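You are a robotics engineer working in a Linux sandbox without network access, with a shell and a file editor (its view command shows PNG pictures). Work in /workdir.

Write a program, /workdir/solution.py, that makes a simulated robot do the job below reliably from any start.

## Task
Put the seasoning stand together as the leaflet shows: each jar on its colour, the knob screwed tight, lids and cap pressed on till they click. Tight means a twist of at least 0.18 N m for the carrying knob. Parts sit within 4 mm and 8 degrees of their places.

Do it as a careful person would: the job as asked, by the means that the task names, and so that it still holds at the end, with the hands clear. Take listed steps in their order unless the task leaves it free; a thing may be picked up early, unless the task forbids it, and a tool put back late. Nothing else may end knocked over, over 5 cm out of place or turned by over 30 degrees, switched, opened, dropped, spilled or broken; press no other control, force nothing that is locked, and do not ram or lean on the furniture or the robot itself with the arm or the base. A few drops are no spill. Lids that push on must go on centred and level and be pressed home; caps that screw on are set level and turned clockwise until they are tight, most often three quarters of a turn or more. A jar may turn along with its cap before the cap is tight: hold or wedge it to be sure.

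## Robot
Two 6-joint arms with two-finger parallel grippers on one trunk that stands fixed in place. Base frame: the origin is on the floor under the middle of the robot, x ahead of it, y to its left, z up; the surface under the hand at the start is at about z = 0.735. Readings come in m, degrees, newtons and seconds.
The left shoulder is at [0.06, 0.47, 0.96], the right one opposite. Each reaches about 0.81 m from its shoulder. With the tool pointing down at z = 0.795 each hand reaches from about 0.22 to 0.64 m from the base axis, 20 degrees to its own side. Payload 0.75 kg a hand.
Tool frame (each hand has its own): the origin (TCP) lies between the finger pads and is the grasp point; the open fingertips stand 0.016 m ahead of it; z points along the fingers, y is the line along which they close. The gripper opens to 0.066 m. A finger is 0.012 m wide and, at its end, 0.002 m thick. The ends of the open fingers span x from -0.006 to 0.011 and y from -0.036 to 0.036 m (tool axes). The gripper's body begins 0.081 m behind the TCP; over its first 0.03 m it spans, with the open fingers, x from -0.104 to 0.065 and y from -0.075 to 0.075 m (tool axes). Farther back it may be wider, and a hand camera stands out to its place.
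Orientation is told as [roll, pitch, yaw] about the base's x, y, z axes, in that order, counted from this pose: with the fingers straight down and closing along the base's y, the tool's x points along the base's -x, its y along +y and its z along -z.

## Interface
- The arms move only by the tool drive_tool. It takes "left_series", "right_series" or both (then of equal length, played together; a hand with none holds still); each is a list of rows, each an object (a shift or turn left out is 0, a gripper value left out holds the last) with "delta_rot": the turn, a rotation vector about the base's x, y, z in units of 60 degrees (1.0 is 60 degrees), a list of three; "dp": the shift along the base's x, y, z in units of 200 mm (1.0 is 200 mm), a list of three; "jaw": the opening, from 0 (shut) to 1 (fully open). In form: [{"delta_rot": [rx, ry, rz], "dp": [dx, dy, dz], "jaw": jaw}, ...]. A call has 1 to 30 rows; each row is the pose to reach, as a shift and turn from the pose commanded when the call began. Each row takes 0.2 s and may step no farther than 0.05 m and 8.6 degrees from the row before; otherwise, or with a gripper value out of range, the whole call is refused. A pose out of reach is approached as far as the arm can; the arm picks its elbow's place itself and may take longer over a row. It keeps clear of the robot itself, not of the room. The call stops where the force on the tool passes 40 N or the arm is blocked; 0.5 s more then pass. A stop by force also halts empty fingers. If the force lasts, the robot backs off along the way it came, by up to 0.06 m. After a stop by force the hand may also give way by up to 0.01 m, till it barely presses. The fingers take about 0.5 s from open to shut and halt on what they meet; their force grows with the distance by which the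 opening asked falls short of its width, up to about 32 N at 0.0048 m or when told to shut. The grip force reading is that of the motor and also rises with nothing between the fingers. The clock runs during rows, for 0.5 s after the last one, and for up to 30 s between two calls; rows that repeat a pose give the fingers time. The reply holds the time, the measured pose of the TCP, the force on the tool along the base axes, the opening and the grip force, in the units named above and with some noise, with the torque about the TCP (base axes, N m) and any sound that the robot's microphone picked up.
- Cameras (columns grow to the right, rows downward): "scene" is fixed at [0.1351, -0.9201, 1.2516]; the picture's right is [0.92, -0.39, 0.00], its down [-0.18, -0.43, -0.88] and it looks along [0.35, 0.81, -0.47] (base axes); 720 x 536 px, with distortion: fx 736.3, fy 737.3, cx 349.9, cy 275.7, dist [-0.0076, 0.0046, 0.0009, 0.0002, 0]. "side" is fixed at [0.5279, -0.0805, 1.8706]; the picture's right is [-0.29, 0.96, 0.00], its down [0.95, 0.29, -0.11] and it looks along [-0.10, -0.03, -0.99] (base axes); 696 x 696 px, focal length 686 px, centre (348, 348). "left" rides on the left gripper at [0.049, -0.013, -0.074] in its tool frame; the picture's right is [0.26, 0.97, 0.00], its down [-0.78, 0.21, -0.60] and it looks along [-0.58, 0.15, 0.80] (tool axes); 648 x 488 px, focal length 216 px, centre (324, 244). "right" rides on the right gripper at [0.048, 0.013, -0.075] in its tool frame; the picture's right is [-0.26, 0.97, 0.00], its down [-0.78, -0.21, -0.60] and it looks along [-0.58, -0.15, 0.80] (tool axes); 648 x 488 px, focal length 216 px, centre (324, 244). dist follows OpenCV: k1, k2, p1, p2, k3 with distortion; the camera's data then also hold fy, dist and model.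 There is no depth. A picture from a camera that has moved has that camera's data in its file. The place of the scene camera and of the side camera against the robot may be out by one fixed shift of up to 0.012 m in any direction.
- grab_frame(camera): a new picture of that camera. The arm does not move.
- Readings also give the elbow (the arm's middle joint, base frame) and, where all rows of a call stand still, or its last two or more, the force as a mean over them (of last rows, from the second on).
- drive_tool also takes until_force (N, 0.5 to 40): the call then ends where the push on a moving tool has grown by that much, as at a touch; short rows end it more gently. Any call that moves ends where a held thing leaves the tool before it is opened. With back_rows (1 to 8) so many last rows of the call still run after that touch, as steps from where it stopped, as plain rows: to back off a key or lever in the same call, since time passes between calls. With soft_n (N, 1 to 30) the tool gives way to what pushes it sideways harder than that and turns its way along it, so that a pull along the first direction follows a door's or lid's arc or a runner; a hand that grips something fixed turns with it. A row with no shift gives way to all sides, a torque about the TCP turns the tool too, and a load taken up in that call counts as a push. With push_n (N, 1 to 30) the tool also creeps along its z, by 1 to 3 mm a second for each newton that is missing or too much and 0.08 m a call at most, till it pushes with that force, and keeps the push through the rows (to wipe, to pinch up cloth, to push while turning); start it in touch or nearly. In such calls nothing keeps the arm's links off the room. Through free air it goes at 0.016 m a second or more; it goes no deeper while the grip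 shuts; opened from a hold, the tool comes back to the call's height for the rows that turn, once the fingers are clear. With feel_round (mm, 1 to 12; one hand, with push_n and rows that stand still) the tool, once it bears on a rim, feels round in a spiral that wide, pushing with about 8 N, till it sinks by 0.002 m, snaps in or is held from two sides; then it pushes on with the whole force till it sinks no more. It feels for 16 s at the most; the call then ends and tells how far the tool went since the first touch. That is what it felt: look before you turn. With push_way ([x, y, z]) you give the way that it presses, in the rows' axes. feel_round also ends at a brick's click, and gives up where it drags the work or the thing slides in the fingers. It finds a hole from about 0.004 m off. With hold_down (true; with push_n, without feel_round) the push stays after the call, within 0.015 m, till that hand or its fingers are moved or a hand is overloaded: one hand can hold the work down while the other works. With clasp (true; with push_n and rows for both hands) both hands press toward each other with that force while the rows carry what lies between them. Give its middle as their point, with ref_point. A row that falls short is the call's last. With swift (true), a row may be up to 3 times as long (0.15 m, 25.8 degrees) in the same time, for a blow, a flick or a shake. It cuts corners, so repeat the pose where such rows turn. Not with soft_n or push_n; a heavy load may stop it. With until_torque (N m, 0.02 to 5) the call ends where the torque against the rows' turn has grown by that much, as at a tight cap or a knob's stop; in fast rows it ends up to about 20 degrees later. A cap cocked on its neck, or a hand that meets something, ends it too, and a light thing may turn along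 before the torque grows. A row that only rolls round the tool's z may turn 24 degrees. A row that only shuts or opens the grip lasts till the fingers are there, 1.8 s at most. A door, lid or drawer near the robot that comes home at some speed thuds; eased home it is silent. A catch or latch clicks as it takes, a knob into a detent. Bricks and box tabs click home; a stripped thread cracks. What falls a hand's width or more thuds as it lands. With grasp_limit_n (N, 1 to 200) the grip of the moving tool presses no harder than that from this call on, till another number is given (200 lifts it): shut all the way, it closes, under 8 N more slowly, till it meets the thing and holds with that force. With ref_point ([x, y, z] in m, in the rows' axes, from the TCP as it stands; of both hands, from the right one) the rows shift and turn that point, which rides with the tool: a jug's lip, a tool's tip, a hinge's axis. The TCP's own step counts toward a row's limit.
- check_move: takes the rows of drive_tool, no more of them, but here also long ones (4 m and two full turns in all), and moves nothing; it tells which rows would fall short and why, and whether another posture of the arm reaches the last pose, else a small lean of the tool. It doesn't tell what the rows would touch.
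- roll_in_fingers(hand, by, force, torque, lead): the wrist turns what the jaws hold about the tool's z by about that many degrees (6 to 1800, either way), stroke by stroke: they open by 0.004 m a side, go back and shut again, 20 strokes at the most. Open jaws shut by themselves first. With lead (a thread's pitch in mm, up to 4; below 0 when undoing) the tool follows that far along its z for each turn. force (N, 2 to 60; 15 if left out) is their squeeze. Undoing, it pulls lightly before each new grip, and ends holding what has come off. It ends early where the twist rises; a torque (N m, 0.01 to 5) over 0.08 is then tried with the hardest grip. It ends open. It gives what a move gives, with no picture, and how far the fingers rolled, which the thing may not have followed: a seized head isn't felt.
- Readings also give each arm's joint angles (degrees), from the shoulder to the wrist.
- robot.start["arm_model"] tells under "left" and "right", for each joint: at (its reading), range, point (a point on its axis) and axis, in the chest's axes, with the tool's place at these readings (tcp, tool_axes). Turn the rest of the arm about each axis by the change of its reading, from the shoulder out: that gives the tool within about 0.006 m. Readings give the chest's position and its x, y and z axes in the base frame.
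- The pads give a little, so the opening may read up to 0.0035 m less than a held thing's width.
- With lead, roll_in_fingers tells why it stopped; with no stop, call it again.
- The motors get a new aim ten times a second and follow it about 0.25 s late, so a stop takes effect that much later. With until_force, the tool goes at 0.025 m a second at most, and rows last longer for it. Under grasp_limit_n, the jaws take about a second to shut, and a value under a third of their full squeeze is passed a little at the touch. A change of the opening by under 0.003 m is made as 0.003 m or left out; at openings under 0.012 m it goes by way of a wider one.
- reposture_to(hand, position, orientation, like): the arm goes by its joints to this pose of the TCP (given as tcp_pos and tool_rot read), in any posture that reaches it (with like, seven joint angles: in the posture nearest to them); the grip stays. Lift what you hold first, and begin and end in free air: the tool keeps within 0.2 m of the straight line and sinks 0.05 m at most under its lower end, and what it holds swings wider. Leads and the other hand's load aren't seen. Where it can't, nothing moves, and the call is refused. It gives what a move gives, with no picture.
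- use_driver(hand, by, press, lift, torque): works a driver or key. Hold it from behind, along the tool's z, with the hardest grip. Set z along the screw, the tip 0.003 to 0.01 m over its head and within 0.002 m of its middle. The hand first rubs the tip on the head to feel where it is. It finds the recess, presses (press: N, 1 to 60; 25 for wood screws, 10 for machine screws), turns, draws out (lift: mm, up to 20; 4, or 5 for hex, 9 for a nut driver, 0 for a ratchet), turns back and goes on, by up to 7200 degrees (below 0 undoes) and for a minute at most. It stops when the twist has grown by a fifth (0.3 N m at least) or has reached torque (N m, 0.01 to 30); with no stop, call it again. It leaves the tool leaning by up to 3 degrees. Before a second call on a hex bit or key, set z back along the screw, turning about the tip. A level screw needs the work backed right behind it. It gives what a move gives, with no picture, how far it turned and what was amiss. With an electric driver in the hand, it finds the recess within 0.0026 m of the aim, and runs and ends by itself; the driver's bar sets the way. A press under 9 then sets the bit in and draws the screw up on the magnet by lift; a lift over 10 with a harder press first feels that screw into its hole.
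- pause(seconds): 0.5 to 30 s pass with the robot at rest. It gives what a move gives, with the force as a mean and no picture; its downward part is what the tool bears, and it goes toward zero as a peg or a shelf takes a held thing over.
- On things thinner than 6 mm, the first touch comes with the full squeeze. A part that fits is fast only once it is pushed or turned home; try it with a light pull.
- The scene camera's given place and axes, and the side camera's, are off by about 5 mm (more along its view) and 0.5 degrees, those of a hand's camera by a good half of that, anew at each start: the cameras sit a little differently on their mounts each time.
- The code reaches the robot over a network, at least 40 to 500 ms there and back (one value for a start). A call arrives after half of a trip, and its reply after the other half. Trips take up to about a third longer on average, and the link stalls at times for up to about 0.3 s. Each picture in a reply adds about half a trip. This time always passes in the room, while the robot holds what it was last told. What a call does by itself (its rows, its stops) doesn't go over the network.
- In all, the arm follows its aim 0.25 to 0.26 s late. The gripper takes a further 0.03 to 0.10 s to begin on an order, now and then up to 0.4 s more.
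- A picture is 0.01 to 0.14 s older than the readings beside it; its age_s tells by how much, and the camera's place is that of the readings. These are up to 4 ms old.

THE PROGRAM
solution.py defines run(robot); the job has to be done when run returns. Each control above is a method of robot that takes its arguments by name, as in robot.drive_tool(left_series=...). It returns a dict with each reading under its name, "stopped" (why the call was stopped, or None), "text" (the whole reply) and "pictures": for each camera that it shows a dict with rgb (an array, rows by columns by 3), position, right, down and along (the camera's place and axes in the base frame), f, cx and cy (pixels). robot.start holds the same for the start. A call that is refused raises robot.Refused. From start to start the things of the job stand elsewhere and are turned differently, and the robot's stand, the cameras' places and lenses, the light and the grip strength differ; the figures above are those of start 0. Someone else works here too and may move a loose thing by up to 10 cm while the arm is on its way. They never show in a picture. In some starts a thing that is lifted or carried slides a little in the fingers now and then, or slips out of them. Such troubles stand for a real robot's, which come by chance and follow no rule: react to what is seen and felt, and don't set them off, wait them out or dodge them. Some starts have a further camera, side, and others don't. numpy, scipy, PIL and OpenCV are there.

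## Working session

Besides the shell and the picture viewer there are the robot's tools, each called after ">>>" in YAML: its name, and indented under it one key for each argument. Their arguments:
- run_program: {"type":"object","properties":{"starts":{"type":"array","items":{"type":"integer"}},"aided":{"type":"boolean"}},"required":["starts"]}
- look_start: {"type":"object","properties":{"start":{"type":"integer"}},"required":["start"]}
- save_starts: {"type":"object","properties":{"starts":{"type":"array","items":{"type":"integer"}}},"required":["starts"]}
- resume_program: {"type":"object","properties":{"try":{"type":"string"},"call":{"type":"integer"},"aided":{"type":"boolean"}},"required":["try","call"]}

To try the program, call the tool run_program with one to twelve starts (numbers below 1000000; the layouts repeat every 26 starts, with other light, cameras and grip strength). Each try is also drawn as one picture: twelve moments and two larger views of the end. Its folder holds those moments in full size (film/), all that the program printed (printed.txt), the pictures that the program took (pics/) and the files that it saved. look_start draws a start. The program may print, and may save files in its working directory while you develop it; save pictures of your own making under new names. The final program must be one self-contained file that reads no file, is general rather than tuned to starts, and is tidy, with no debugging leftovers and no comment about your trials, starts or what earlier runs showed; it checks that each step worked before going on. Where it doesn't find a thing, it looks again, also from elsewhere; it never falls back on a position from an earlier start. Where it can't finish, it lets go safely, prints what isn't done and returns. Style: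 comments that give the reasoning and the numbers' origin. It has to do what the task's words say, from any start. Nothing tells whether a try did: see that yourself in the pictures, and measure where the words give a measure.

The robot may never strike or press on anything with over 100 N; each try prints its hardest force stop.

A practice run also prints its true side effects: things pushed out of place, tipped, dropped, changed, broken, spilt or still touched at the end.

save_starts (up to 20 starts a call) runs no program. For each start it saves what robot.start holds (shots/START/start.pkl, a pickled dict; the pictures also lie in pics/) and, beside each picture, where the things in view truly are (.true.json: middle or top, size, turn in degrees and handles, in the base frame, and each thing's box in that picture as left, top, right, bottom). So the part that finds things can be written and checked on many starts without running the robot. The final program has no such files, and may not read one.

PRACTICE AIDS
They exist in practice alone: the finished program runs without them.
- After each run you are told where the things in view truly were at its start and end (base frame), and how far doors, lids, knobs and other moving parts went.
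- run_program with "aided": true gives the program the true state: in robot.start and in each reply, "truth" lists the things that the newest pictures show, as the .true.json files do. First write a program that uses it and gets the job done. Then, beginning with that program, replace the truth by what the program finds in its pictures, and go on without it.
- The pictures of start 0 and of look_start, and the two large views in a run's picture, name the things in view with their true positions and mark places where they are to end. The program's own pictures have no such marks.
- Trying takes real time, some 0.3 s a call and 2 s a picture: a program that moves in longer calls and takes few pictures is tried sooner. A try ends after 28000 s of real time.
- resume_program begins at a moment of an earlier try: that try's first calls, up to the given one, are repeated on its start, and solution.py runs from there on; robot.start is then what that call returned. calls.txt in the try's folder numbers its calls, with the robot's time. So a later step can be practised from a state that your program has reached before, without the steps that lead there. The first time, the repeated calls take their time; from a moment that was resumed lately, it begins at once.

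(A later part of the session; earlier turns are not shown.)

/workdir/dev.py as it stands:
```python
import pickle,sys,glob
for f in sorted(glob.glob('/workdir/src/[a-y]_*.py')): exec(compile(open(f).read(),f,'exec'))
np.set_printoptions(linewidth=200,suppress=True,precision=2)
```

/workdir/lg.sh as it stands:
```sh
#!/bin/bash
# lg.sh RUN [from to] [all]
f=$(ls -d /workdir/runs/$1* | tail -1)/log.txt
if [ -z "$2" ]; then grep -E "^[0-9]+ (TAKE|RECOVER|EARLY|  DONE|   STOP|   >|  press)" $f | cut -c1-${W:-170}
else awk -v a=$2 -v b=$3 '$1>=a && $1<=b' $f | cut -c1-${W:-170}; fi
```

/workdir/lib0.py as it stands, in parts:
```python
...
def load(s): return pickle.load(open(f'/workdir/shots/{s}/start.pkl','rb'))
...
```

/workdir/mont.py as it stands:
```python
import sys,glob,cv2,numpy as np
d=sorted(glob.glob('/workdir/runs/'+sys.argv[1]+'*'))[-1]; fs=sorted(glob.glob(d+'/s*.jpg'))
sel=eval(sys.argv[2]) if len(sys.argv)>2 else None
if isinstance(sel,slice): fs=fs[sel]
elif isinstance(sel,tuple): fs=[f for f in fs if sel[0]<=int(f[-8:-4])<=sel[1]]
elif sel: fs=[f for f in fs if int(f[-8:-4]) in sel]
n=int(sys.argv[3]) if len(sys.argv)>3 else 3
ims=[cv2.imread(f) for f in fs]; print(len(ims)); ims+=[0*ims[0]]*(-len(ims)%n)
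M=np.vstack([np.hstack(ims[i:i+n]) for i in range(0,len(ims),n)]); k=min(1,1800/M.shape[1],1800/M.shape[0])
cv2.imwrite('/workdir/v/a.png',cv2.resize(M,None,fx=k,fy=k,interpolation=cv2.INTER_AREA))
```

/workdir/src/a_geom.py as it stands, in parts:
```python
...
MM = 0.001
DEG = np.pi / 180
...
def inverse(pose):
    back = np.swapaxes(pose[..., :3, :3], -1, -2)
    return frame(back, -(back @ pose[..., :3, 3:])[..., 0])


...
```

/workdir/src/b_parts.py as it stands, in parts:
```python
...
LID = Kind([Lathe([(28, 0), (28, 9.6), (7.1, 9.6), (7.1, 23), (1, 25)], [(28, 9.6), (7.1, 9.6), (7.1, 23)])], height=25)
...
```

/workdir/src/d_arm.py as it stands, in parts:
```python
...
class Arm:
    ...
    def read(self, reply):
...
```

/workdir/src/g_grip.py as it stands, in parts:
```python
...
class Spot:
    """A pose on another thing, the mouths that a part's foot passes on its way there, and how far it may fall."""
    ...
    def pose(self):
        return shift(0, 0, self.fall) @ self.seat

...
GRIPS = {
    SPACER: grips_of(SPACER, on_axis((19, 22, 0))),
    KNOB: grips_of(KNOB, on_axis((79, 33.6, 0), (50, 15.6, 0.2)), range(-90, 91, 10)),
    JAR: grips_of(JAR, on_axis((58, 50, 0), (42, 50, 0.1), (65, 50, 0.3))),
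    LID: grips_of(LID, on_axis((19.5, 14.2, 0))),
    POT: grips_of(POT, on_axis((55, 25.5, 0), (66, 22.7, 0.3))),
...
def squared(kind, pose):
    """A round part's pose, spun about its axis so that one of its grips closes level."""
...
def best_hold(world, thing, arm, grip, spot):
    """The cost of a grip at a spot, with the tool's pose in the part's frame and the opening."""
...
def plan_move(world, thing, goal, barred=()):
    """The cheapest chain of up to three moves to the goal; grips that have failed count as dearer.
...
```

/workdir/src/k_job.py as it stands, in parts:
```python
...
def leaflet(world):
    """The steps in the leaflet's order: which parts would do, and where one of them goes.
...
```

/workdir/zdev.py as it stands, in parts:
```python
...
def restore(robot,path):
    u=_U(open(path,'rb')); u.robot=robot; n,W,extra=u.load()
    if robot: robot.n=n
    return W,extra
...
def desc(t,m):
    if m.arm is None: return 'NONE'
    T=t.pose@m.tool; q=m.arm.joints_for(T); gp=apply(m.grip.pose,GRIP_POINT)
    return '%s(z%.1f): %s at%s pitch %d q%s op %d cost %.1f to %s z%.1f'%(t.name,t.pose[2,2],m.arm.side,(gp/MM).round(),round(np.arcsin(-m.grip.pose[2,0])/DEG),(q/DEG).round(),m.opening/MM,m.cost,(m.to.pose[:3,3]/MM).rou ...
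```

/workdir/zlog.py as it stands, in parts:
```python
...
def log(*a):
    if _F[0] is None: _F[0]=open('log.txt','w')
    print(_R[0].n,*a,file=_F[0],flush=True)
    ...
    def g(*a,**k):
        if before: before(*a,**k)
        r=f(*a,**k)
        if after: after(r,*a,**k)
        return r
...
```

View /workdir/runs/016_start7/film.png

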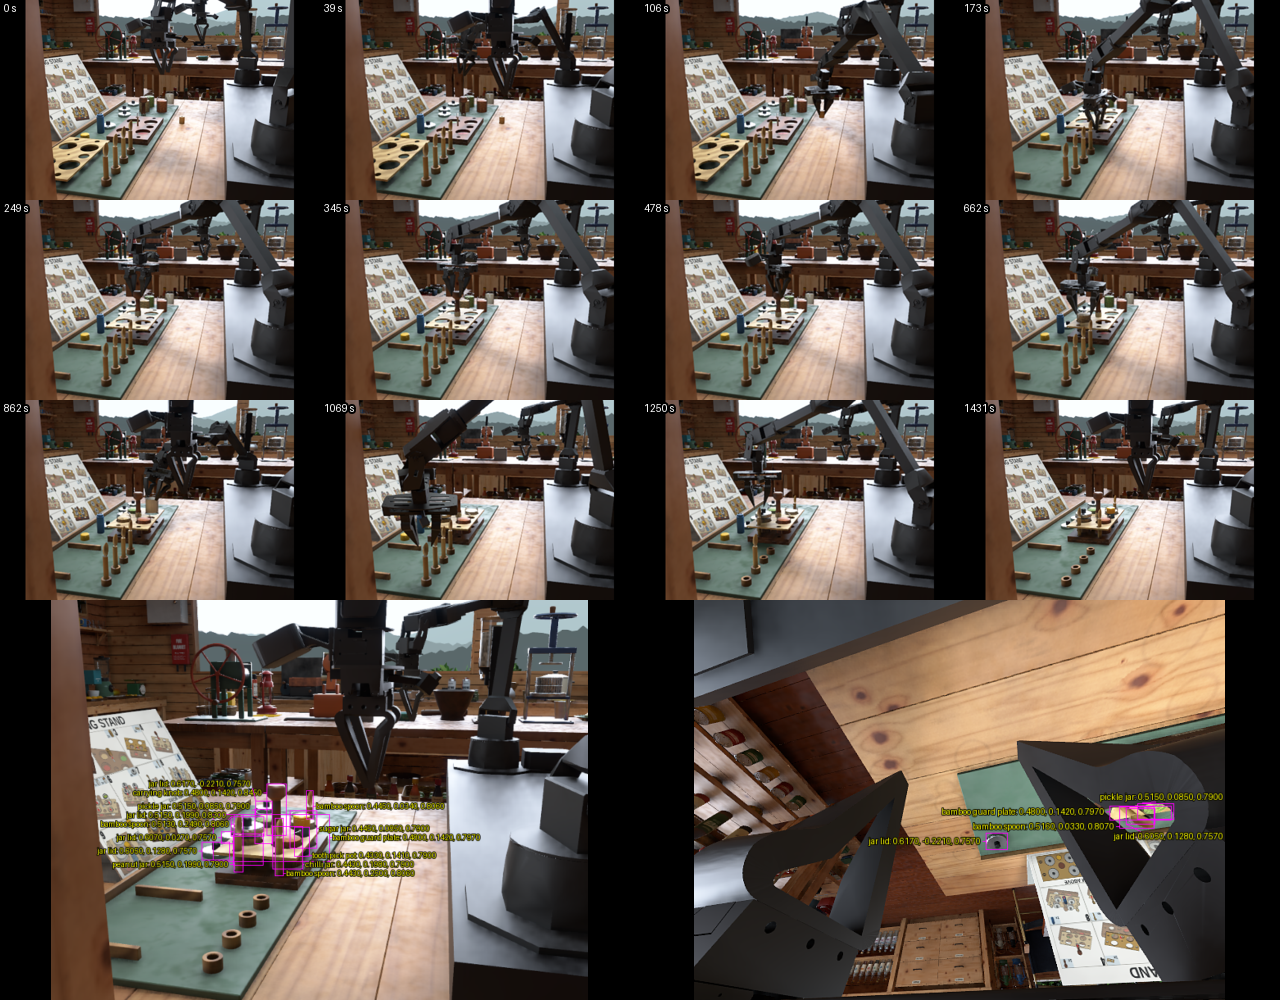

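```bash
cd /workdir && export OMP_NUM_THREADS=1 OPENBLAS_NUM_THREADS=1; cat > q1.py <<'E'
exec(open('dev.py').read()); exec(open('zdev.py').read())
W,names=restore(None,'runs/016_start7/b0552.state')
print(names)
for t in W.things: print(t.name, None if t.place is None else ((t.pose[:3,3]/MM).round(),t.pose[:3,2].round(2)))
steps=leaflet(W)
parts,goal=steps[8]
print('goal',goal.pose[:3,3], goal.on.name, goal.on.pose[:3,2])
for arm in W.arms:
    print(arm.side,'goal',[round(best_hold(W,parts[0],arm,g,goal)[0],1) for g in GRIPS[LID]])
print([round(np.arcsin(-g.pose[2,0])/DEG) for g in GRIPS[LID]])
for t in parts:
    sp=Spot(t, inverse(t.pose) @ squared(t.kind, t.pose), t.mouths)
    for arm in W.arms:
        print(t.name,arm.side,[round(best_hold(W,t,arm,g,sp)[0],1) for g in GRIPS[LID]])
    print(desc(t,plan_move(W,t,goal)))
E
python q1.py
```

```text
['spacer', 'plate', 'knob', 'peanut jar', 'pickle jar', 'chilli jar', 'sugar jar', 'lid 2', None, None, None]
bench (array([483., 141., 745.]), array([0., 0., 1.]))
base (array([480., 140., 745.]), array([0., 0., 1.]))
plate (array([480., 141., 794.]), array([0., 0., 1.]))
spoon 1 (array([448., 336., 745.]), array([0., 0., 1.]))
spoon 2 (array([448., 396., 745.]), array([0., 0., 1.]))
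spoon 3 (array([449., 456., 745.]), array([0., 0., 1.]))
spoon 4 (array([449., 516., 745.]), array([0., 0., 1.]))
pot (array([609., 187., 745.]), array([-0.,  0.,  1.]))
cap (array([632., 261., 747.]), array([-0.,  0.,  1.]))
pickle jar (array([516.,  83., 754.]), array([-0.,  0.,  1.]))
chilli jar (array([445., 197., 755.]), array([-0., -0.,  1.]))
sugar jar (array([445.,  83., 755.]), array([-0., -0.,  1.]))
lid 1 (array([ 615., -224.,  746.]), array([ 0., -0.,  1.]))
lid 2 (array([517., 195., 814.]), array([0.1, 0. , 1. ]))
lid 3 (array([605.,  24., 745.]), array([ 0., -0.,  1.]))
lid 4 (array([ 614., -224.,  745.]), array([ 0., -0.,  1.]))
knob (array([480., 140., 799.]), array([ 0., -0.,  1.]))
peanut jar (array([514., 195., 754.]), array([0., 0., 1.]))
spacer (array([480., 140., 765.]), array([-0., -0.,  1.]))
goal [0.5 0.1 0.8] pickle jar [-0.  0.  1.]
left goal [np.float64(95.3), np.float64(3.7), np.float64(2.9), np.float64(2.7), np.float64(2.6), np.float64(2.4), np.float64(2.3), np.float64(2.2), np.float64(2.1), np.float64(2.0), np.float64(1.9), np.float64(1.9), np.float64(2.0), np.float64(7.4), np.float64(1.2), np.float64(1.1), np.float64(1.9), np.float64(2.1), np.float64(2.2), np.float64(2.5), np.float64(2.8), np.float64(3.0), np.float64(3.1), np.float64(3.3), np.float64(3.5), np.float64(3.7), np.float64(5.1)]
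right goal [np.float64(137.2), np.float64(4.1), np.float64(3.6), np.float64(3.2), np.float64(2.9), np.float64(2.8), np.float64(2.9), np.float64(3.1), np.float64(154.4), np.float64(196.3), np.float64(196.2), np.float64(196.1), np.float64(196.0), np.float64(195.9), np.float64(196.0), np.float64(196.2), np.float64(196.3), np.float64(196.5), np.float64(4.8), np.float64(2.3), np.float64(2.3), np.float64(2.6), np.float64(3.0), np.float64(3.3), np.float64(4.2), np.float64(4.4), np.float64(129.9)]
[-70, -66, -62, -58, -54, -50, -46, -42, -35, -28, -21, -14, -7, 0, 7, 14, 21, 28, 35, 42, 46, 50, 54, 58, 62, 66, 70]
lid 1 left [np.float64(706.1), np.float64(617.1), np.float64(512.7), np.float64(388.5), np.float64(336.5), np.float64(331.9), np.float64(326.3), np.float64(321.5), np.float64(311.2), np.float64(302.1), np.float64(293.3), np.float64(285.0), np.float64(281.1), np.float64(281.9), np.float64(282.0), np.float64(282.9), np.float64(288.3), np.float64(299.3), np.float64(309.3), np.float64(320.6), np.float64(326.3), np.float64(331.9), np.float64(336.6), np.float64(342.2), np.float64(350.2), np.float64(357.2), np.float64(381.5)]
lid 1 right [np.float64(574.2), np.float64(486.7), np.float64(274.6), np.float64(163.0), np.float64(99.8), np.float64(100.5), np.float64(101.5), np.float64(101.8), np.float64(102.1), np.float64(102.1), np.float64(100.6), np.float64(98.1), np.float64(95.7), np.float64(209.2), np.float64(95.5), np.float64(94.2), np.float64(96.7), np.float64(99.5), np.float64(101.3), np.float64(102.8), np.float64(103.0), np.float64(102.5), np.float64(101.4), np.float64(102.0), np.float64(103.1), np.float64(210.9), np.float64(247.8)]
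NONE
lid 2 left [np.float64(7.1), np.float64(5.1), np.float64(5.4), np.float64(5.9), np.float64(6.2), np.float64(6.6), np.float64(7.1), np.float64(7.5), np.float64(7.8), np.float64(6.8), np.float64(5.0), np.float64(3.5), np.float64(2.8), np.float64(2.3), np.float64(2.6), np.float64(3.7), np.float64(5.6), np.float64(9.1), np.float64(13.7), np.float64(15.2), np.float64(14.3), np.float64(12.8), np.float64(11.3), np.float64(9.9), np.float64(8.8), np.float64(8.0), np.float64(7.2)]
lid 2 right [np.float64(234.5), np.float64(225.1), np.float64(216.3), np.float64(207.9), np.float64(200.3), np.float64(201.0), np.float64(201.1), np.float64(200.2), np.float64(200.4), np.float64(200.3), np.float64(199.7), np.float64(198.3), np.float64(197.5), np.float64(197.3), np.float64(197.6), np.float64(198.7), np.float64(200.5), np.float64(203.5), np.float64(204.8), np.float64(205.3), np.float64(206.3), np.float64(208.2), np.float64(206.4), np.float64(209.7), np.float64(215.1), np.float64(226.0), np.float64(233.8)]
lid 2(z1.0): left at[ 0.  0. 20.] pitch 7 q[-30.  42.  67.   0.  71. -64.] op 30 cost 5.3 to [516.  83. 817.] z1.0
lid 3 left [np.float64(629.5), np.float64(550.1), np.float64(467.0), np.float64(453.5), np.float64(371.0), np.float64(239.1), np.float64(231.7), np.float64(224.7), np.float64(213.5), np.float64(203.9), np.float64(195.4), np.float64(188.7), np.float64(187.7), np.float64(187.7), np.float64(187.7), np.float64(188.0), np.float64(194.4), np.float64(202.6), np.float64(211.9), np.float64(223.0), np.float64(229.8), np.float64(237.1), np.float64(244.6), np.float64(252.5), np.float64(261.6), np.float64(396.8), np.float64(478.0)]
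lid 3 right [np.float64(676.9), np.float64(586.0), np.float64(477.0), np.float64(344.7), np.float64(138.7), np.float64(113.2), np.float64(133.4), np.float64(174.8), np.float64(220.7), np.float64(207.1), np.float64(199.3), np.float64(195.5), np.float64(195.5), np.float64(195.5), np.float64(195.5), np.float64(195.5), np.float64(198.0), np.float64(205.4), np.float64(214.2), np.float64(218.4), np.float64(145.9), np.float64(96.4), np.float64(106.9), np.float64(100.8), np.float64(191.4), np.float64(317.5), np.float64(409.9)]
NONE
lid 4 left [np.float64(726.5), np.float64(611.9), np.float64(495.7), np.float64(378.5), np.float64(337.7), np.float64(331.4), np.float64(323.0), np.float64(318.7), np.float64(311.1), np.float64(301.4), np.float64(291.6), np.float64(287.4), np.float64(286.2), np.float64(287.3), np.float64(287.5), np.float64(289.2), np.float64(291.9), np.float64(298.1), np.float64(309.1), np.float64(318.4), np.float64(323.0), np.float64(331.4), np.float64(336.0), np.float64(342.7), np.float64(351.1), np.float64(358.1), np.float64(365.3)]
lid 4 right [np.float64(591.4), np.float64(467.0), np.float64(251.3), np.float64(138.6), np.float64(103.1), np.float64(100.6), np.float64(101.0), np.float64(101.3), np.float64(101.1), np.float64(99.7), np.float64(97.4), np.float64(99.5), np.float64(101.5), np.float64(232.6), np.float64(101.5), np.float64(100.6), np.float64(99.3), np.float64(97.4), np.float64(100.1), np.float64(101.5), np.float64(101.7), np.float64(101.8), np.float64(101.6), np.float64(100.5), np.float64(101.2), np.float64(208.5), np.float64(229.5)]
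NONE
```

```bash
cd /workdir && W=190 ./lg.sh 016_start1 | head -0; f=runs/016_start1/log.txt; grep -E "^[0-9]+ (TAKE|RECOVER|EARLY|  DONE|   STOP|   >|  press|LOCATE)" $f | cut -c1-190 | head -90
```

```text
30 LOCATE pot True [657.  54. 779.] axis [-0.02, -0.01, 1.0]  TRUE d[3. 3. 1.] tilt 0 yaw -99.0
30 LOCATE cap False
30 LOCATE pickle jar True [ 539. -404.  780.] axis [0.0, 0.01, 1.0]  TRUE d[ 4.  1. -0.] tilt 0 yaw -154.0
30 LOCATE chilli jar True [ 359. -262.  771.] axis [0.03, -0.03, 1.0]  TRUE d[ 5. -0. -1.] tilt 0 yaw 75.0
30 LOCATE sugar jar True [ 438. -444.  781.] axis [-0.02, 0.01, 1.0]  TRUE d[ 5.  0. -1.] tilt 0 yaw -144.0
30 LOCATE lid 1 True [ 620. -237.  758.] axis [-0.01, -0.02, 1.0]  TRUE d[ 4.  3. -1.] tilt 0 yaw -157.0
30 LOCATE lid 2 True [ 621. -313.  758.] axis [0.03, -0.01, 1.0]  TRUE d[ 4.  2. -1.] tilt 0 yaw -90.0
30 LOCATE lid 3 True [ 640. -129.  758.] axis [-0.0, 0.01, 1.0]  TRUE d[ 3.  3. -1.] tilt 0 yaw 10.0
30 LOCATE lid 4 True [ 629. -455.  758.] axis [0.01, 0.0, 1.0]  TRUE d[ 5.  1. -1.] tilt 0 yaw -115.0
30 LOCATE knob True [ 507. -232.  790.] axis [-0.0, -0.02, 1.0]  TRUE d[ 3.  1. -0.] tilt 0 yaw -90.0
30 LOCATE peanut jar True [ 523. -312.  780.] axis [0.01, -0.0, 1.0]  TRUE d[ 5.  1. -0.] tilt 0 yaw -90.0
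30 LOCATE spacer True [ 358. -197.  750.] axis [0.02, -0.02, 1.0]  TRUE d[ 4.  0. -0.] tilt 0 yaw -116.0
60 LOCATE cap False
60 EARLY None None
60 TAKE spacer(z1.0): right at[ 0.  0. 19.] pitch 7 q[ 40.  29. 111.  10.  35. -60.] op 38 cost 2.7 to [479. -58. 766.] z1.0
84   DONE spacer foot [-0.3 -0.1 18.8] tilt [-0.2 -0.7] | base foot [-0.9  0.2  0. ] tilt [0. 0.] yaw -0.1  TRUE d[3. 2. 1.] tilt 0 yaw -153.0
84 TAKE plate(z1.0): left at[-35. 104.   4.] pitch 5 q[-16.  43.  79.   1.  52. -18.] op 58 cost 2.3 to [479. -58. 794.] z1.0
106   DONE plate foot [ 0.4  0.7 49.6] tilt [ 0.  -0.1] yaw 0.2 | base foot [-0.2 -0.3  0. ] tilt [0. 0.] yaw -0.0  TRUE d[ 2.  2. -0.] tilt 0 yaw -90.0
106 TAKE knob(z1.0): right at[ 0.  0. 79.] pitch 10 q[28. 33. 87. -0. 48. -2.] op 49 cost 2.1 to [479. -58. 805.] z1.0
205   DONE knob foot [-0.1 -0.7 59.9] tilt [0.6 0.7] | base foot [ 1.2 -5.9  0. ] tilt [0. 0.] yaw 1.0  TRUE d[-1.  8.  1.] tilt 0 yaw -68.0
299    STOP stopped in row 25 (right hand): the torque grew by the amount asked; the commanded pose is now the measured on
307    STOP stopped in row 3 (right hand): the torque grew by the amount asked; the commanded pose is now the measured one
310 TAKE peanut jar(z1.0): right at[ 0.  0. 58.] pitch 0 q[19. 38. 81. -2. 59.  5.] op 66 cost 4.8 to [335. -60. 735.] z1.0
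312 RECOVER the peanut jar isn't seen where it was ['peanut jar']
320 LOCATE peanut jar True [ 523. -232.  780.] axis [0.02, -0.01, 1.0]  TRUE d[ 5. -0. -0.] tilt 0 yaw -89.0
320 TAKE peanut jar(z1.0): right at[ 0.  0. 58.] pitch 7 q[28. 40. 78. -1. 55. -3.] op 66 cost 4.8 to [335. -60. 735.] z1.0
336   DONE peanut jar foot [-152.8  -12.4   -9.7] tilt [0.8 0.6] | base foot [ 9.8 12.4  0. ] tilt [0. 0.] yaw 1.3  TRUE d[ 5.  1. -0.] tilt 0 yaw -61.0
336 TAKE peanut jar(z1.0): left at[ 0.  0. 58.] pitch 28 q[-62.  43.  79.   0.  30.  -4.] op 66 cost 3.0 to [521.  11. 758.] z1.0
384   DONE peanut jar foot [34.2 55.9  9.1] tilt [ 0.2 -0.2] | base foot [ 9.  11.9  0. ] tilt [0. 0.] yaw 1.3  TRUE d[5. 2. 1.] tilt 0 yaw -64.0
384 TAKE pickle jar(z1.0): right at[ 0.  0. 58.] pitch 14 q[ 8. 30. 98. -0. 37. -8.] op 66 cost 2.4 to [ 523. -102.  758.] z1.0
467   DONE pickle jar foot [ 34.5 -55.7   9.2] tilt [-0.5 -1.3] | base foot [ 9.5 11.6  0. ] tilt [0. 0.] yaw 1.2  TRUE d[5. 2. 1.] tilt 0 yaw -93.0
467 TAKE chilli jar(z1.0): right at[ 0.  0. 58.] pitch -21 q[ 35.  30.  99.  -2.  68. -10.] op 66 cost 3.3 to [451.   8. 758.] z1.0
539    STOP stopped in row 5 (right hand): the force on the tool passed its limit at 40 N (the readings are from after the
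545    STOP stopped in row 11 (right hand): the force on the tool passed its limit at 40 N (the readings are from after th
547 RECOVER the chilli jar doesn't go in []
555   DONE chilli jar foot [-194.6 -209.6   -8. ] tilt [-1.5 -3.4] | base foot [13.2 15.5  0. ] tilt [0. 0.] yaw -0.9  TRUE d[ 2. -4. -2.] tilt 0 yaw 69.0
555 TAKE chilli jar(z1.0): right at[ 0.  0. 58.] pitch -28 q[ 44.  29. 106.  -2.  69.  -1.] op 66 cost 3.5 to [459.  19. 758.] z1.0
660   DONE chilli jar foot [-34.8  55.9  10.9] tilt [ 0.4 -0.9] | base foot [ 7.4 11.6  0. ] tilt [0. 0.] yaw 1.1  TRUE d[2. 4. 6.] tilt 6 yaw -149.0
660 TAKE sugar jar(z1.0): right at[ 0.  0. 58.] pitch 0 q[  5.  21. 113.  -3.  45.   6.] op 66 cost 2.0 to [ 452. -105.  758.] z1.0
666    > right hand out of reach, approached as far as the arm can: row 12 (row 12: joint 2 at its end (1 is at the shoulder); short by 0.049 m and 7.0 degrees)
668    > right hand out of reach, approached as far as the arm can: row 1 (row 1: joint 2 at its end (1 is at the shoulder); short by 0.018 m and 4.0 degrees)
671    > right hand out of reach, approached as far as the arm can: row 1 (row 1: joint 2 at its end (1 is at the shoulder); short by 0.034 m and 6.0 degrees)
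671 RECOVER the fingers didn't close on the sugar jar as they should ['sugar jar']
672    > right hand out of reach, approached as far as the arm can: row 1 (row 1: joint 2 at its end (1 is at the shoulder); short by 0.016 m and 4.0 degrees)
674    > right hand out of reach, approached as far as the arm can: row 1 (row 1: joint 2 at its end (1 is at the shoulder); short by 0.015 m and 4.0 degrees)
676    > right hand out of reach, approached as far as the arm can: row 2 (row 2: joint 2 at its end (1 is at the shoulder); short by 0.015 m and 3.0 degrees)
678    > right hand out of reach, approached as far as the arm can: row 1 (row 1: joint 2 at its end (1 is at the shoulder); short by 0.015 m and 4.0 degrees)
679 LOCATE sugar jar False
680    > right hand out of reach, approached as far as the arm can: row 1 (row 1: joint 2 at its end (1 is at the shoulder); short by 0.028 m and 8.0 degrees)
682    > right hand out of reach, approached as far as the arm can: row 1 (row 1: joint 2 at its end (1 is at the shoulder); short by 0.015 m and 4.0 degrees)
684    > right hand out of reach, approached as far as the arm can: row 1 (row 1: joint 2 at its end (1 is at the shoulder); short by 0.015 m and 4.0 degrees)
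686    > right hand out of reach, approached as far as the arm can: row 1 (row 1: joint 2 at its end (1 is at the shoulder); short by 0.017 m and 4.0 degrees)
688    > right hand out of reach, approached as far as the arm can: row 1 (row 1: joint 2 at its end (1 is at the shoulder); short by 0.017 m and 4.0 degrees)
690    > right hand out of reach, approached as far as the arm can: row 1 (row 1: joint 2 at its end (1 is at the shoulder); short by 0.03 m and 8.0 degrees)
692    > right hand out of reach, approached as far as the arm can: row 1 (row 1: joint 2 at its end (1 is at the shoulder); short by 0.017 m and 4.0 degrees)
694    > right hand out of reach, approached as far as the arm can: row 1 (row 1: joint 2 at its end (1 is at the shoulder); short by 0.015 m and 4.0 degrees)
696    > right hand out of reach, approached as far as the arm can: row 1 (row 1: joint 2 at its end (1 is at the shoulder); short by 0.029 m and 8.0 degrees)
698    > right hand out of reach, approached as far as the arm can: row 1 (row 1: joint 2 at its end (1 is at the shoulder); short by 0.028 m and 8.0 degrees)
700    > right hand out of reach, approached as far as the arm can: row 1 (row 1: joint 2 at its end (1 is at the shoulder); short by 0.017 m and 4.0 degrees)
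708 LOCATE sugar jar False
708 TAKE lid 4(z1.0): right at[ 0.  0. 20.] pitch 7 q[ 3. 52. 62. -3. 58.  3.] op 30 cost 5.9 to [290. -60. 735.] z1.0
710    > right hand out of reach, approached as far as the arm can: row 1 (row 1: joint 2 at its end (1 is at the shoulder); short by 0.014 m and 4.0 degrees)
712    > right hand out of reach, approached as far as the arm can: row 1 (row 1: joint 2 at its end (1 is at the shoulder); short by 0.033 m and 8.0 degrees)
714    > right hand out of reach, approached as far as the arm can: row 1 (row 1: joint 2 at its end (1 is at the shoulder); short by 0.031 m and 8.0 degrees)
716    > right hand out of reach, approached as far as the arm can: row 1 (row 1: joint 2 at its end (1 is at the shoulder); short by 0.014 m and 4.0 degrees)
719    > right hand out of reach, approached as far as the arm can: row 1 (row 1: joint 2 at its end (1 is at the shoulder); short by 0.042 m and 6.0 degrees)
719 RECOVER the fingers didn't close on the lid 4 as they should ['lid 4']
720    > right hand out of reach, approached as far as the arm can: row 1 (row 1: joint 2 at its end (1 is at the shoulder); short by 0.018 m and 4.0 degrees)
722    > right hand out of reach, approached as far as the arm can: row 1 (row 1: joint 2 at its end (1 is at the shoulder); short by 0.017 m and 4.0 degrees)
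724    > right hand out of reach, approached as far as the arm can: row 1 (row 1: joint 2 at its end (1 is at the shoulder); short by 0.016 m and 4.0 degrees)
726    > right hand out of reach, approached as far as the arm can: row 1 (row 1: joint 2 at its end (1 is at the shoulder); short by 0.015 m and 4.0 degrees)
727 LOCATE lid 4 False
728    > right hand out of reach, approached as far as the arm can: row 1 (row 1: joint 2 at its end (1 is at the shoulder); short by 0.014 m and 4.0 degrees)
730    > right hand out of reach, approached as far as the arm can: row 1 (row 1: joint 2 at its end (1 is at the shoulder); short by 0.016 m and 4.0 degrees)
732    > right hand out of reach, approached as far as the arm can: row 1 (row 1: joint 2 at its end (1 is at the shoulder); short by 0.015 m and 4.0 degrees)
734    > right hand out of reach, approached as far as the arm can: row 1 (row 1: joint 2 at its end (1 is at the shoulder); short by 0.016 m and 4.0 degrees)
736    > right hand out of reach, approached as far as the arm can: row 1 (row 1: joint 2 at its end (1 is at the shoulder); short by 0.018 m and 4.0 degrees)
738    > right hand out of reach, approached as far as the arm can: row 1 (row 1: joint 2 at its end (1 is at the shoulder); short by 0.015 m and 4.0 degrees)
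740    > right hand out of reach, approached as far as the arm can: row 1 (row 1: joint 2 at its end (1 is at the shoulder); short by 0.018 m and 4.0 degrees)
742    > right hand out of reach, approached as far as the arm can: row 1 (row 1: joint 2 at its end (1 is at the shoulder); short by 0.016 m and 4.0 degrees)
744    > right hand out of reach, approached as far as the arm can: row 1 (row 1: joint 2 at its end (1 is at the shoulder); short by 0.015 m and 4.0 degrees)
746    > right hand out of reach, approached as far as the arm can: row 1 (row 1: joint 2 at its end (1 is at the shoulder); short by 0.014 m and 4.0 degrees)
748    > right hand out of reach, approached as far as the arm can: row 1 (row 1: joint 2 at its end (1 is at the shoulder); short by 0.017 m and 4.0 degrees)
756 LOCATE lid 4 False
756 TAKE lid 2(z1.0): right at[ 0.  0. 20.] pitch 7 q[16. 54. 58.  2. 59. -1.] op 30 cost 6.0 to [290. -60. 735.] z1.0
758    > right hand out of reach, approached as far as the arm can: row 1 (row 1: joint 2 at its end (1 is at the shoulder); short by 0.015 m and 4.0 degrees)
760    > right hand out of reach, approached as far as the arm can: row 1 (row 1: joint 2 at its end (1 is at the shoulder); short by 0.035 m and 8.0 degrees)
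762    > right hand out of reach, approached as far as the arm can: row 1 (row 1: joint 2 at its end (1 is at the shoulder); short by 0.016 m and 4.0 degrees)
764    > right hand out of reach, approached as far as the arm can: row 1 (row 1: joint 2 at its end (1 is at the shoulder); short by 0.015 m and 4.0 degrees)
767    > right hand out of reach, approached as far as the arm can: row 1 (row 1: joint 2 at its end (1 is at the shoulder); short by 0.031 m and 3.0 degrees)
```

```bash
cd /workdir && export OMP_NUM_THREADS=1 OPENBLAS_NUM_THREADS=1; cat > raw.py <<'E'
import pickle,sys,glob,numpy as np
np.set_printoptions(linewidth=220,suppress=True,precision=1)
d=sorted(glob.glob('/workdir/runs/'+sys.argv[1]))[-1]
L=pickle.load(open(d+'/log.pkl','rb')); a,b=int(sys.argv[2]),int(sys.argv[3])
for n,k,kw,o in L:
    if a<=n<=b and k=='drive_tool':
        s='left' if 'left_series' in kw else 'right'; r=kw[s+'_series']
        print(n,s[0],len(r),'dp',np.array(r[-1]['dp'])*200,'dr',np.array(r[-1]['delta_rot'])*60,'j%d'%(r[-1]['jaw']*66),'| tcp',np.array(o[s+'_tcp_pos'])*1000,'q',np.array(o[s+'_joint angles'])[[0,1,3,4,5,6]],'F',np.array(o[s+'_wrist_force']).round(),'w%.1f'%(o[s+'_gripper_width']*1000),(o['stopped'] or '')[:30], o.get('heard') or '')
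E
python raw.py 016_start1 650 682; W=200 ./lg.sh 016_start1 640 668
```

```text
651 r 1 dp [0.2 0.8 0.1] dr [ 0.4 -0.1 -0. ] j0 | tcp [449.2  14.8 833.7] q [  55.9   53.1   50.9  -16.9   61.2 -120.4] F [10. 14. -3.] w48.8  
653 r 3 dp [ -1.3  -0.8 -11.1] dr [-0.4  0.4  0.2] j0 | tcp [448.2  14.7 829.5] q [  56.    53.    52.   -17.2   59.8 -120.2] F [ 5.  6. -2.] w48.8  
654 r 2 dp [-0.2 -0.  -2.4] dr [ 0.1 -0.4  0.1] j0 | tcp [448.4  14.9 828.4] q [  56.1   53.    52.4  -17.5   59.4 -119.8] F [ 7. 10.  1.] w48.8  
656 r 1 dp [ 1.7 -0.7  1.1] dr [0.2 0.1 0.4] j0 | tcp [448.4  14.7 828.3] q [  56.    52.9   52.5  -17.2   59.3 -120.4] F [-2. -3. -2.] w48.8  
657 r 1 dp [-2.2  1.7  0. ] dr [ 0.2  0.1 -0.2] j0 | tcp [448.5  14.7 828.3] q [  55.9   52.8   52.7  -17.1   59.1 -120.4] F [ 8. 12.  1.] w48.8  
658 r 2 dp [0. 0. 0.] dr [0. 0. 0.] j66 | tcp [448.2  15.3 827. ] q [  56.    52.8   53.   -17.    58.6 -120.2] F [ 8. 11. -2.] w65.8  
659 r 7 dp [-9.7 -2.4 64.3] dr [ 1.2 -0.9  0.6] j66 | tcp [439.   12.3 883.4] q [  56.6   46.9   53.4  -16.4   63.7 -121.5] F [ 1.  0. -4.] w65.8  
661 r 30 dp [  -5.4 -459.8   30.7] dr [  43.5    6.  -171.3] j66 | tcp [ 433.3 -438.2  935.3] q [  7.9   5.5 107.9  -6.3  63.5   4.7] F [ 7.  1. -1.] w65.8  
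662 r 4 dp [ 21.3  -3.4 -80.6] dr [ 0.8  1.4 -4. ] j66 | tcp [ 451.1 -443.5  858.5] q [  6.4  16.2 109.2  -6.2  53.    8.9] F [-5. -1.  2.] w65.8  
664 r 5 dp [-51.   77.2  29.6] dr [12.5  0.7 16.5] j66 | tcp [ 401.9 -368.   885.4] q [ 12.    7.3 116.6  10.2  53.9 -10.4] F [ 8.  2. -2.] w65.8  
666 r 30 dp [   1.5 -972.6  -18.6] dr [-113.5   78.6  -57.4] j66 | tcp [ 443.3 -881.9  876.1] q [-29.9  69.7  27.9 -59.  104.3 -27.2] F [-19.  10.   4.] w65.8  
668 r 30 dp [-88.6  12.7 361.7] dr [-17.9   7.8  10.9] j66 | tcp [ 443.9 -882.6  880.1] q [-29.9  69.8  27.  -59.3 104.6 -27.5] F [-0.  0.  3.] w65.8  
669 r 2 dp [0. 0. 0.] dr [0. 0. 0.] j0 | tcp [ 444.7 -882.8  887.9] q [-29.9  69.6  25.9 -59.6 105.2 -28.1] F [-25.  14.   6.] w0.0  
670 r 2 dp [0. 0. 0.] dr [0. 0. 0.] j66 | tcp [ 444.9 -882.8  888. ] q [-29.9  69.6  25.8 -59.6 105.3 -28.1] F [-12.   7.   6.] w66.0  
671 r 7 dp [ 17.1 -11.5 -70.4] dr [ 6.5 -3.6 -0.9] j66 | tcp [ 443.8 -881.2  878.4] q [-29.9  69.7  27.3 -58.9 104.6 -26.5] F [-19.  10.   5.] w66.0  
672 r 19 dp [ 107.5 -210.9  493.8] dr [31.7 21.5 48.8] j66 | tcp [ 443.9 -880.9  878.2] q [-29.9  69.8  27.1 -58.7 104.7 -26.5] F [-4.  2.  4.] w66.0  
674 r 17 dp [  62.1 -204.3  448. ] dr [33.8 26.  49.6] j66 | tcp [ 442.5 -879.8  873.8] q [-29.9  69.9  27.9 -58.7 104.6 -26.1] F [-4.  2.  2.] w66.0  
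676 r 21 dp [  73.  -225.4  439.5] dr [29.6 32.3 65.5] j66 | tcp [ 442.3 -881.3  881.8] q [-29.8  69.7  27.2 -59.7 105.2 -28.9] F [-15.   9.   2.] w66.0  
678 r 22 dp [ 118.  -221.7  491.1] dr [25.2 29.5 71.4] j66 | tcp [ 442.5 -881.3  887.6] q [-29.8  69.6  26.3 -60.  105.7 -29.4] F [-20.  11.   4.] w66.0  
680 r 30 dp [ 102.4 -258.4  410.1] dr [20.9 46.8 94.9] j66 | tcp [ 442.5 -881.   885.9] q [-29.8  69.7  26.5 -60.1 105.7 -29.4] F [ 2. -2.  2.] w66.0  
682 r 29 dp [  83.8 -250.6  355.1] dr [26.8 53.6 82. ] j66 | tcp [ 443.7 -880.3  897.7] q [-29.7  69.4  24.9 -60.4 106.7 -30.4] F [-26.  15.   8.] w66.0  
640         look base 0/0 plate 0/0 bench 0/0
641    > right hand out of reach, approached as far as the arm can: row 24 (row 24: the arm would meet the robot's body; short by 0.005 m and 5.0 degrees)
642         look base 0/0 plate 0/0 bench 0/0
643    > right hand out of reach, approached as far as the arm can: row 8 (row 8: joint 4 at its end (1 is at the shoulder); short by 0.022 m and 4.0 degrees)
644         look base 0/0 plate 0/0 bench 0/0
644   best sugar jar nan
644 LOCATE sugar jar False
645    > right hand out of reach, approached as far as the arm can: row 10 (row 10: joint 4 at its end (1 is at the shoulder); short by 0.009 m and 3.0 degrees)
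646         look base 0/0 plate 0/0 bench 0/0
650         look base 0/0 plate 96/105 bench 90/339
651    > right hand out of reach, approached as far as the arm can: row 14 (row 14: joint 5 at its end (1 is at the shoulder); short by 0.035 m and 5.0 degrees)
652         look base 69/86 plate 75/173 bench 91/68
653    > right hand out of reach, approached as far as the arm can: row 1 (row 1: joint 5 at its end (1 is at the shoulder); short by 0.041 m and 7.0 degrees)
654         look base 73/119 plate 75/170 bench 91/70
655    > right hand out of reach, approached as far as the arm can: row 1 (row 1: joint 5 at its end (1 is at the shoulder); short by 0.041 m and 6.0 degrees)
656         look base 75/119 plate 75/169 bench 89/71
657    > right hand out of reach, approached as far as the arm can: row 1 (row 1: joint 5 at its end (1 is at the shoulder); short by 0.042 m and 6.0 degrees)
658         look base 73/119 plate 75/169 bench 89/72
659    > right hand out of reach, approached as far as the arm can: row 1 (row 1: joint 5 at its end (1 is at the shoulder); short by 0.041 m and 6.0 degrees)
660         look base 77/119 plate 75/169 bench 91/69
661    > right hand out of reach, approached as far as the arm can: row 1 (row 1: joint 5 at its end (1 is at the shoulder); short by 0.041 m and 6.0 degrees)
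662         look base 76/117 plate 76/170 bench 91/70
663    > right hand out of reach, approached as far as the arm can: row 1 (row 1: joint 5 at its end (1 is at the shoulder); short by 0.041 m and 6.0 degrees)
664         look base 74/116 plate 76/172 bench 92/69
665    > right hand out of reach, approached as far as the arm can: row 1 (row 1: joint 5 at its end (1 is at the shoulder); short by 0.041 m and 6.0 degrees)
667         look base 75/97 plate 82/292 bench 90/555
```

```bash
cd /workdir; sed -i 's|f=$(ls -d /workdir/runs/$1\* . tail -1)/log.txt|f=/workdir/runs/$1/log.txt|' lg.sh; sed -i "s|sys.argv\[1\]+'\*'|sys.argv[1]|" mont.py; cat lg.sh; W=200 ./lg.sh 016_start1 644 668; python mont.py 016_start1 "(655,668)" 3
```

```text
#!/bin/bash
# lg.sh RUN [from to] [all]
f=/workdir/runs/$1/log.txt
if [ -z "$2" ]; then grep -E "^[0-9]+ (TAKE|RECOVER|EARLY|  DONE|   STOP|   >|  press)" $f | cut -c1-${W:-170}
else awk -v a=$2 -v b=$3 '$1>=a && $1<=b' $f | cut -c1-${W:-170}; fi
647         look base 92/63 plate 75/374 bench 86/133 chilli jar 92/117
650         look base 92/72 plate 75/372 bench 90/125 chilli jar 91/117
652         look base 92/75 plate 75/379 bench 89/123 chilli jar 92/117
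652     hover [ 0.1 -1.8  1.9] tilt [0.2 0.5]
653       sunk [-0.3 -0.1 -2.4] F [ 5.  6. -2.]
654       sunk [ 0.   0.1 -3.5] F [ 7. 10.  1.]
655         look base 95/78 plate 74/390 bench 92/109 chilli jar 92/117
655   in base [ 0.  -1.3 -3.6] foot [-19.1   3.   61. ] axis [ 19.6  -4.2 -69.9]
660         look base 89/91 plate 81/590 bench 94/204 chilli jar 98/69
660   DONE chilli jar foot [-34.8  55.9  10.9] tilt [ 0.4 -0.9] | base foot [ 7.4 11.6  0. ] tilt [0. 0.] yaw 1.1  TRUE d[2. 4. 6.] tilt 6 yaw -149.0
660 BRING sugar jar
660 TAKE sugar jar(z1.0): right at[ 0.  0. 58.] pitch 0 q[  5.  21. 113.  -3.  45.   6.] op 66 cost 2.0 to [ 452. -105.  758.] z1.0
663         look base 0/0 plate 0/0 bench 95/206 sugar jar 88/113
665         look base 68/69 plate 0/0 bench 98/305 sugar jar 83/73
666    > right hand out of reach, approached as far as the arm can: row 12 (row 12: joint 2 at its end (1 is at the shoulder); short by 0.049 m and 7.0 degrees)
667         look base 0/0 plate 0/0 bench 0/0 sugar jar 0/0
668    > right hand out of reach, approached as far as the arm can: row 1 (row 1: joint 2 at its end (1 is at the shoulder); short by 0.018 m and 4.0 degrees)
5
```

View /workdir/v/a.png

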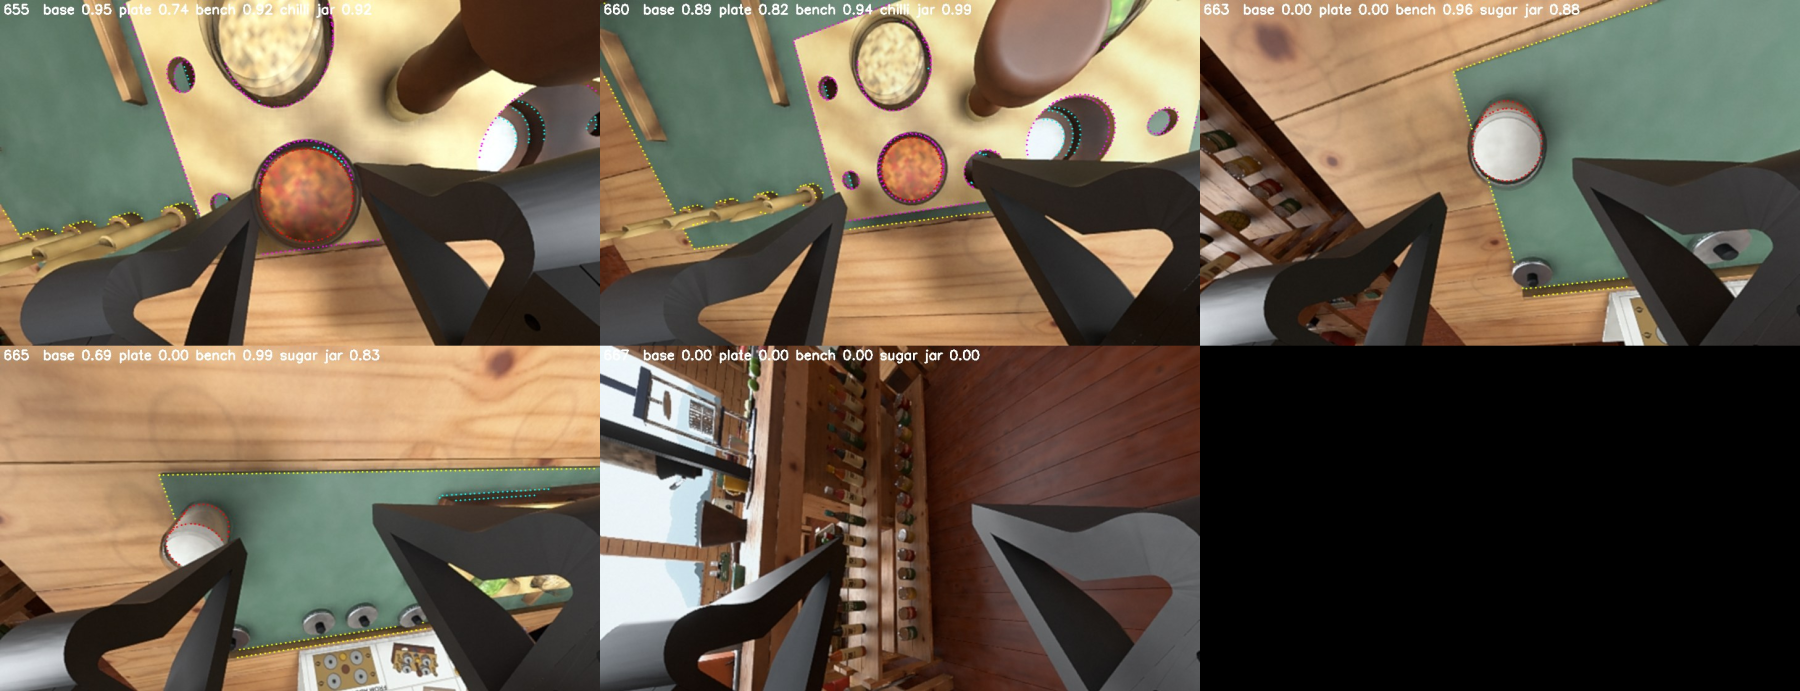

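```bash
cd /workdir && export OMP_NUM_THREADS=1 OPENBLAS_NUM_THREADS=1; cat > q1.py <<'E'
exec(open('dev.py').read()); exec(open('zdev.py').read())
import glob
for r in (1,13,14,3):
  for f in sorted(glob.glob('runs/016_start%d/b*.state'%r))[2::2]:
    W,names=restore(None,f)
    print(f[5:], [('%.1e %.1e'%(np.abs(a.drive.cov-a.drive.cov.T).max(),np.linalg.eigvalsh((a.drive.cov+a.drive.cov.T)/2).min())) for a in W.arms], '%.1e'%np.linalg.eigvalsh(W.cov).min())
E
python q1.py
```

```text
016_start1/b0106.state ['1.2e-15 4.3e-18', '5.7e-15 1.3e-18'] -9.8e-19
016_start1/b0384.state ['9.0e-15 9.9e-18', '5.8e-08 -1.3e-18'] -8.3e-19
016_start1/b0660.state ['9.0e-15 -2.0e-19', '2.5e+09 -3.6e+05'] -6.5e-20
016_start1/b0900.state ['1.1e-11 -5.8e-19', '9.8e+09 -3.5e+05'] -4.0e-20
016_start1/b1336.state ['1.1e+10 -4.9e-04', '9.8e+09 -3.5e+05'] -8.8e-20
016_start1/b1437.state ['4.0e+26 -1.2e+12', '9.8e+09 -3.5e+05'] -1.1e-19
016_start13/b0075.state ['2.0e-17 -1.2e-18', '3.6e-15 1.6e-18'] -5.3e-19
016_start13/b0166.state ['9.6e-17 -3.1e-18', '2.1e-12 -1.0e-18'] -1.3e-18
016_start13/b0368.state ['1.1e-15 -5.0e-19', '8.3e-04 -1.7e-04'] -1.7e-19
016_start13/b0478.state ['1.1e-13 4.4e-18', '7.9e+05 -6.7e-03'] -1.0e-19
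016_start13/b0593.state ['1.6e-12 7.6e-19', '5.4e+16 -6.3e+03'] -4.8e-20
016_start13/b0865.state ['6.9e-05 1.0e-18', '1.4e+22 -1.5e+09'] -4.0e-20
016_start13/b1107.state ['4.9e+16 -4.5e+01', '1.4e+22 -1.5e+09'] -7.4e-21
016_start14/b0086.state ['4.0e-17 2.6e-18', '1.6e-15 1.9e-19'] -6.4e-19
016_start14/b0285.state ['5.6e-15 1.6e-18', '7.6e-09 -1.7e-18'] -2.0e-19
016_start14/b0357.state ['7.3e-15 1.1e-18', '8.8e-07 3.2e-19'] -9.8e-20
016_start14/b0675.state ['9.7e-14 -6.1e-19', '1.4e+20 -2.1e+10'] -9.8e-20
016_start14/b1067.state ['4.0e-08 3.9e-19', '1.4e+20 -2.1e+10'] -4.1e-20
016_start14/b1405.state ['2.6e+28 -6.4e+19', '1.4e+20 -2.1e+10'] -1.0e-19
016_start3/b0103.state ['2.4e-16 -9.2e-19', '2.4e-16 1.6e-18'] -4.4e-20
016_start3/b0328.state ['2.4e-16 -3.4e-19', '4.8e-06 1.6e-18'] -1.1e-19
016_start3/b0414.state ['2.4e-16 -3.4e-19', '5.0e-05 -3.2e-07'] -1.1e-19
016_start3/b0793.state ['5.3e-14 1.4e-07', '2.5e+24 -1.0e+18'] -2.7e-20
016_start3/b1013.state ['1.2e-08 1.3e-07', '2.5e+24 -1.0e+18'] -5.1e-20
016_start3/b1288.state ['2.7e+13 -1.2e+08', '1.0e+25 -4.0e+18'] -2.1e-20
016_start3/b1615.state ['8.4e+39 -7.6e+33', '6.7e+29 -4.4e+23'] -1.7e-20
```

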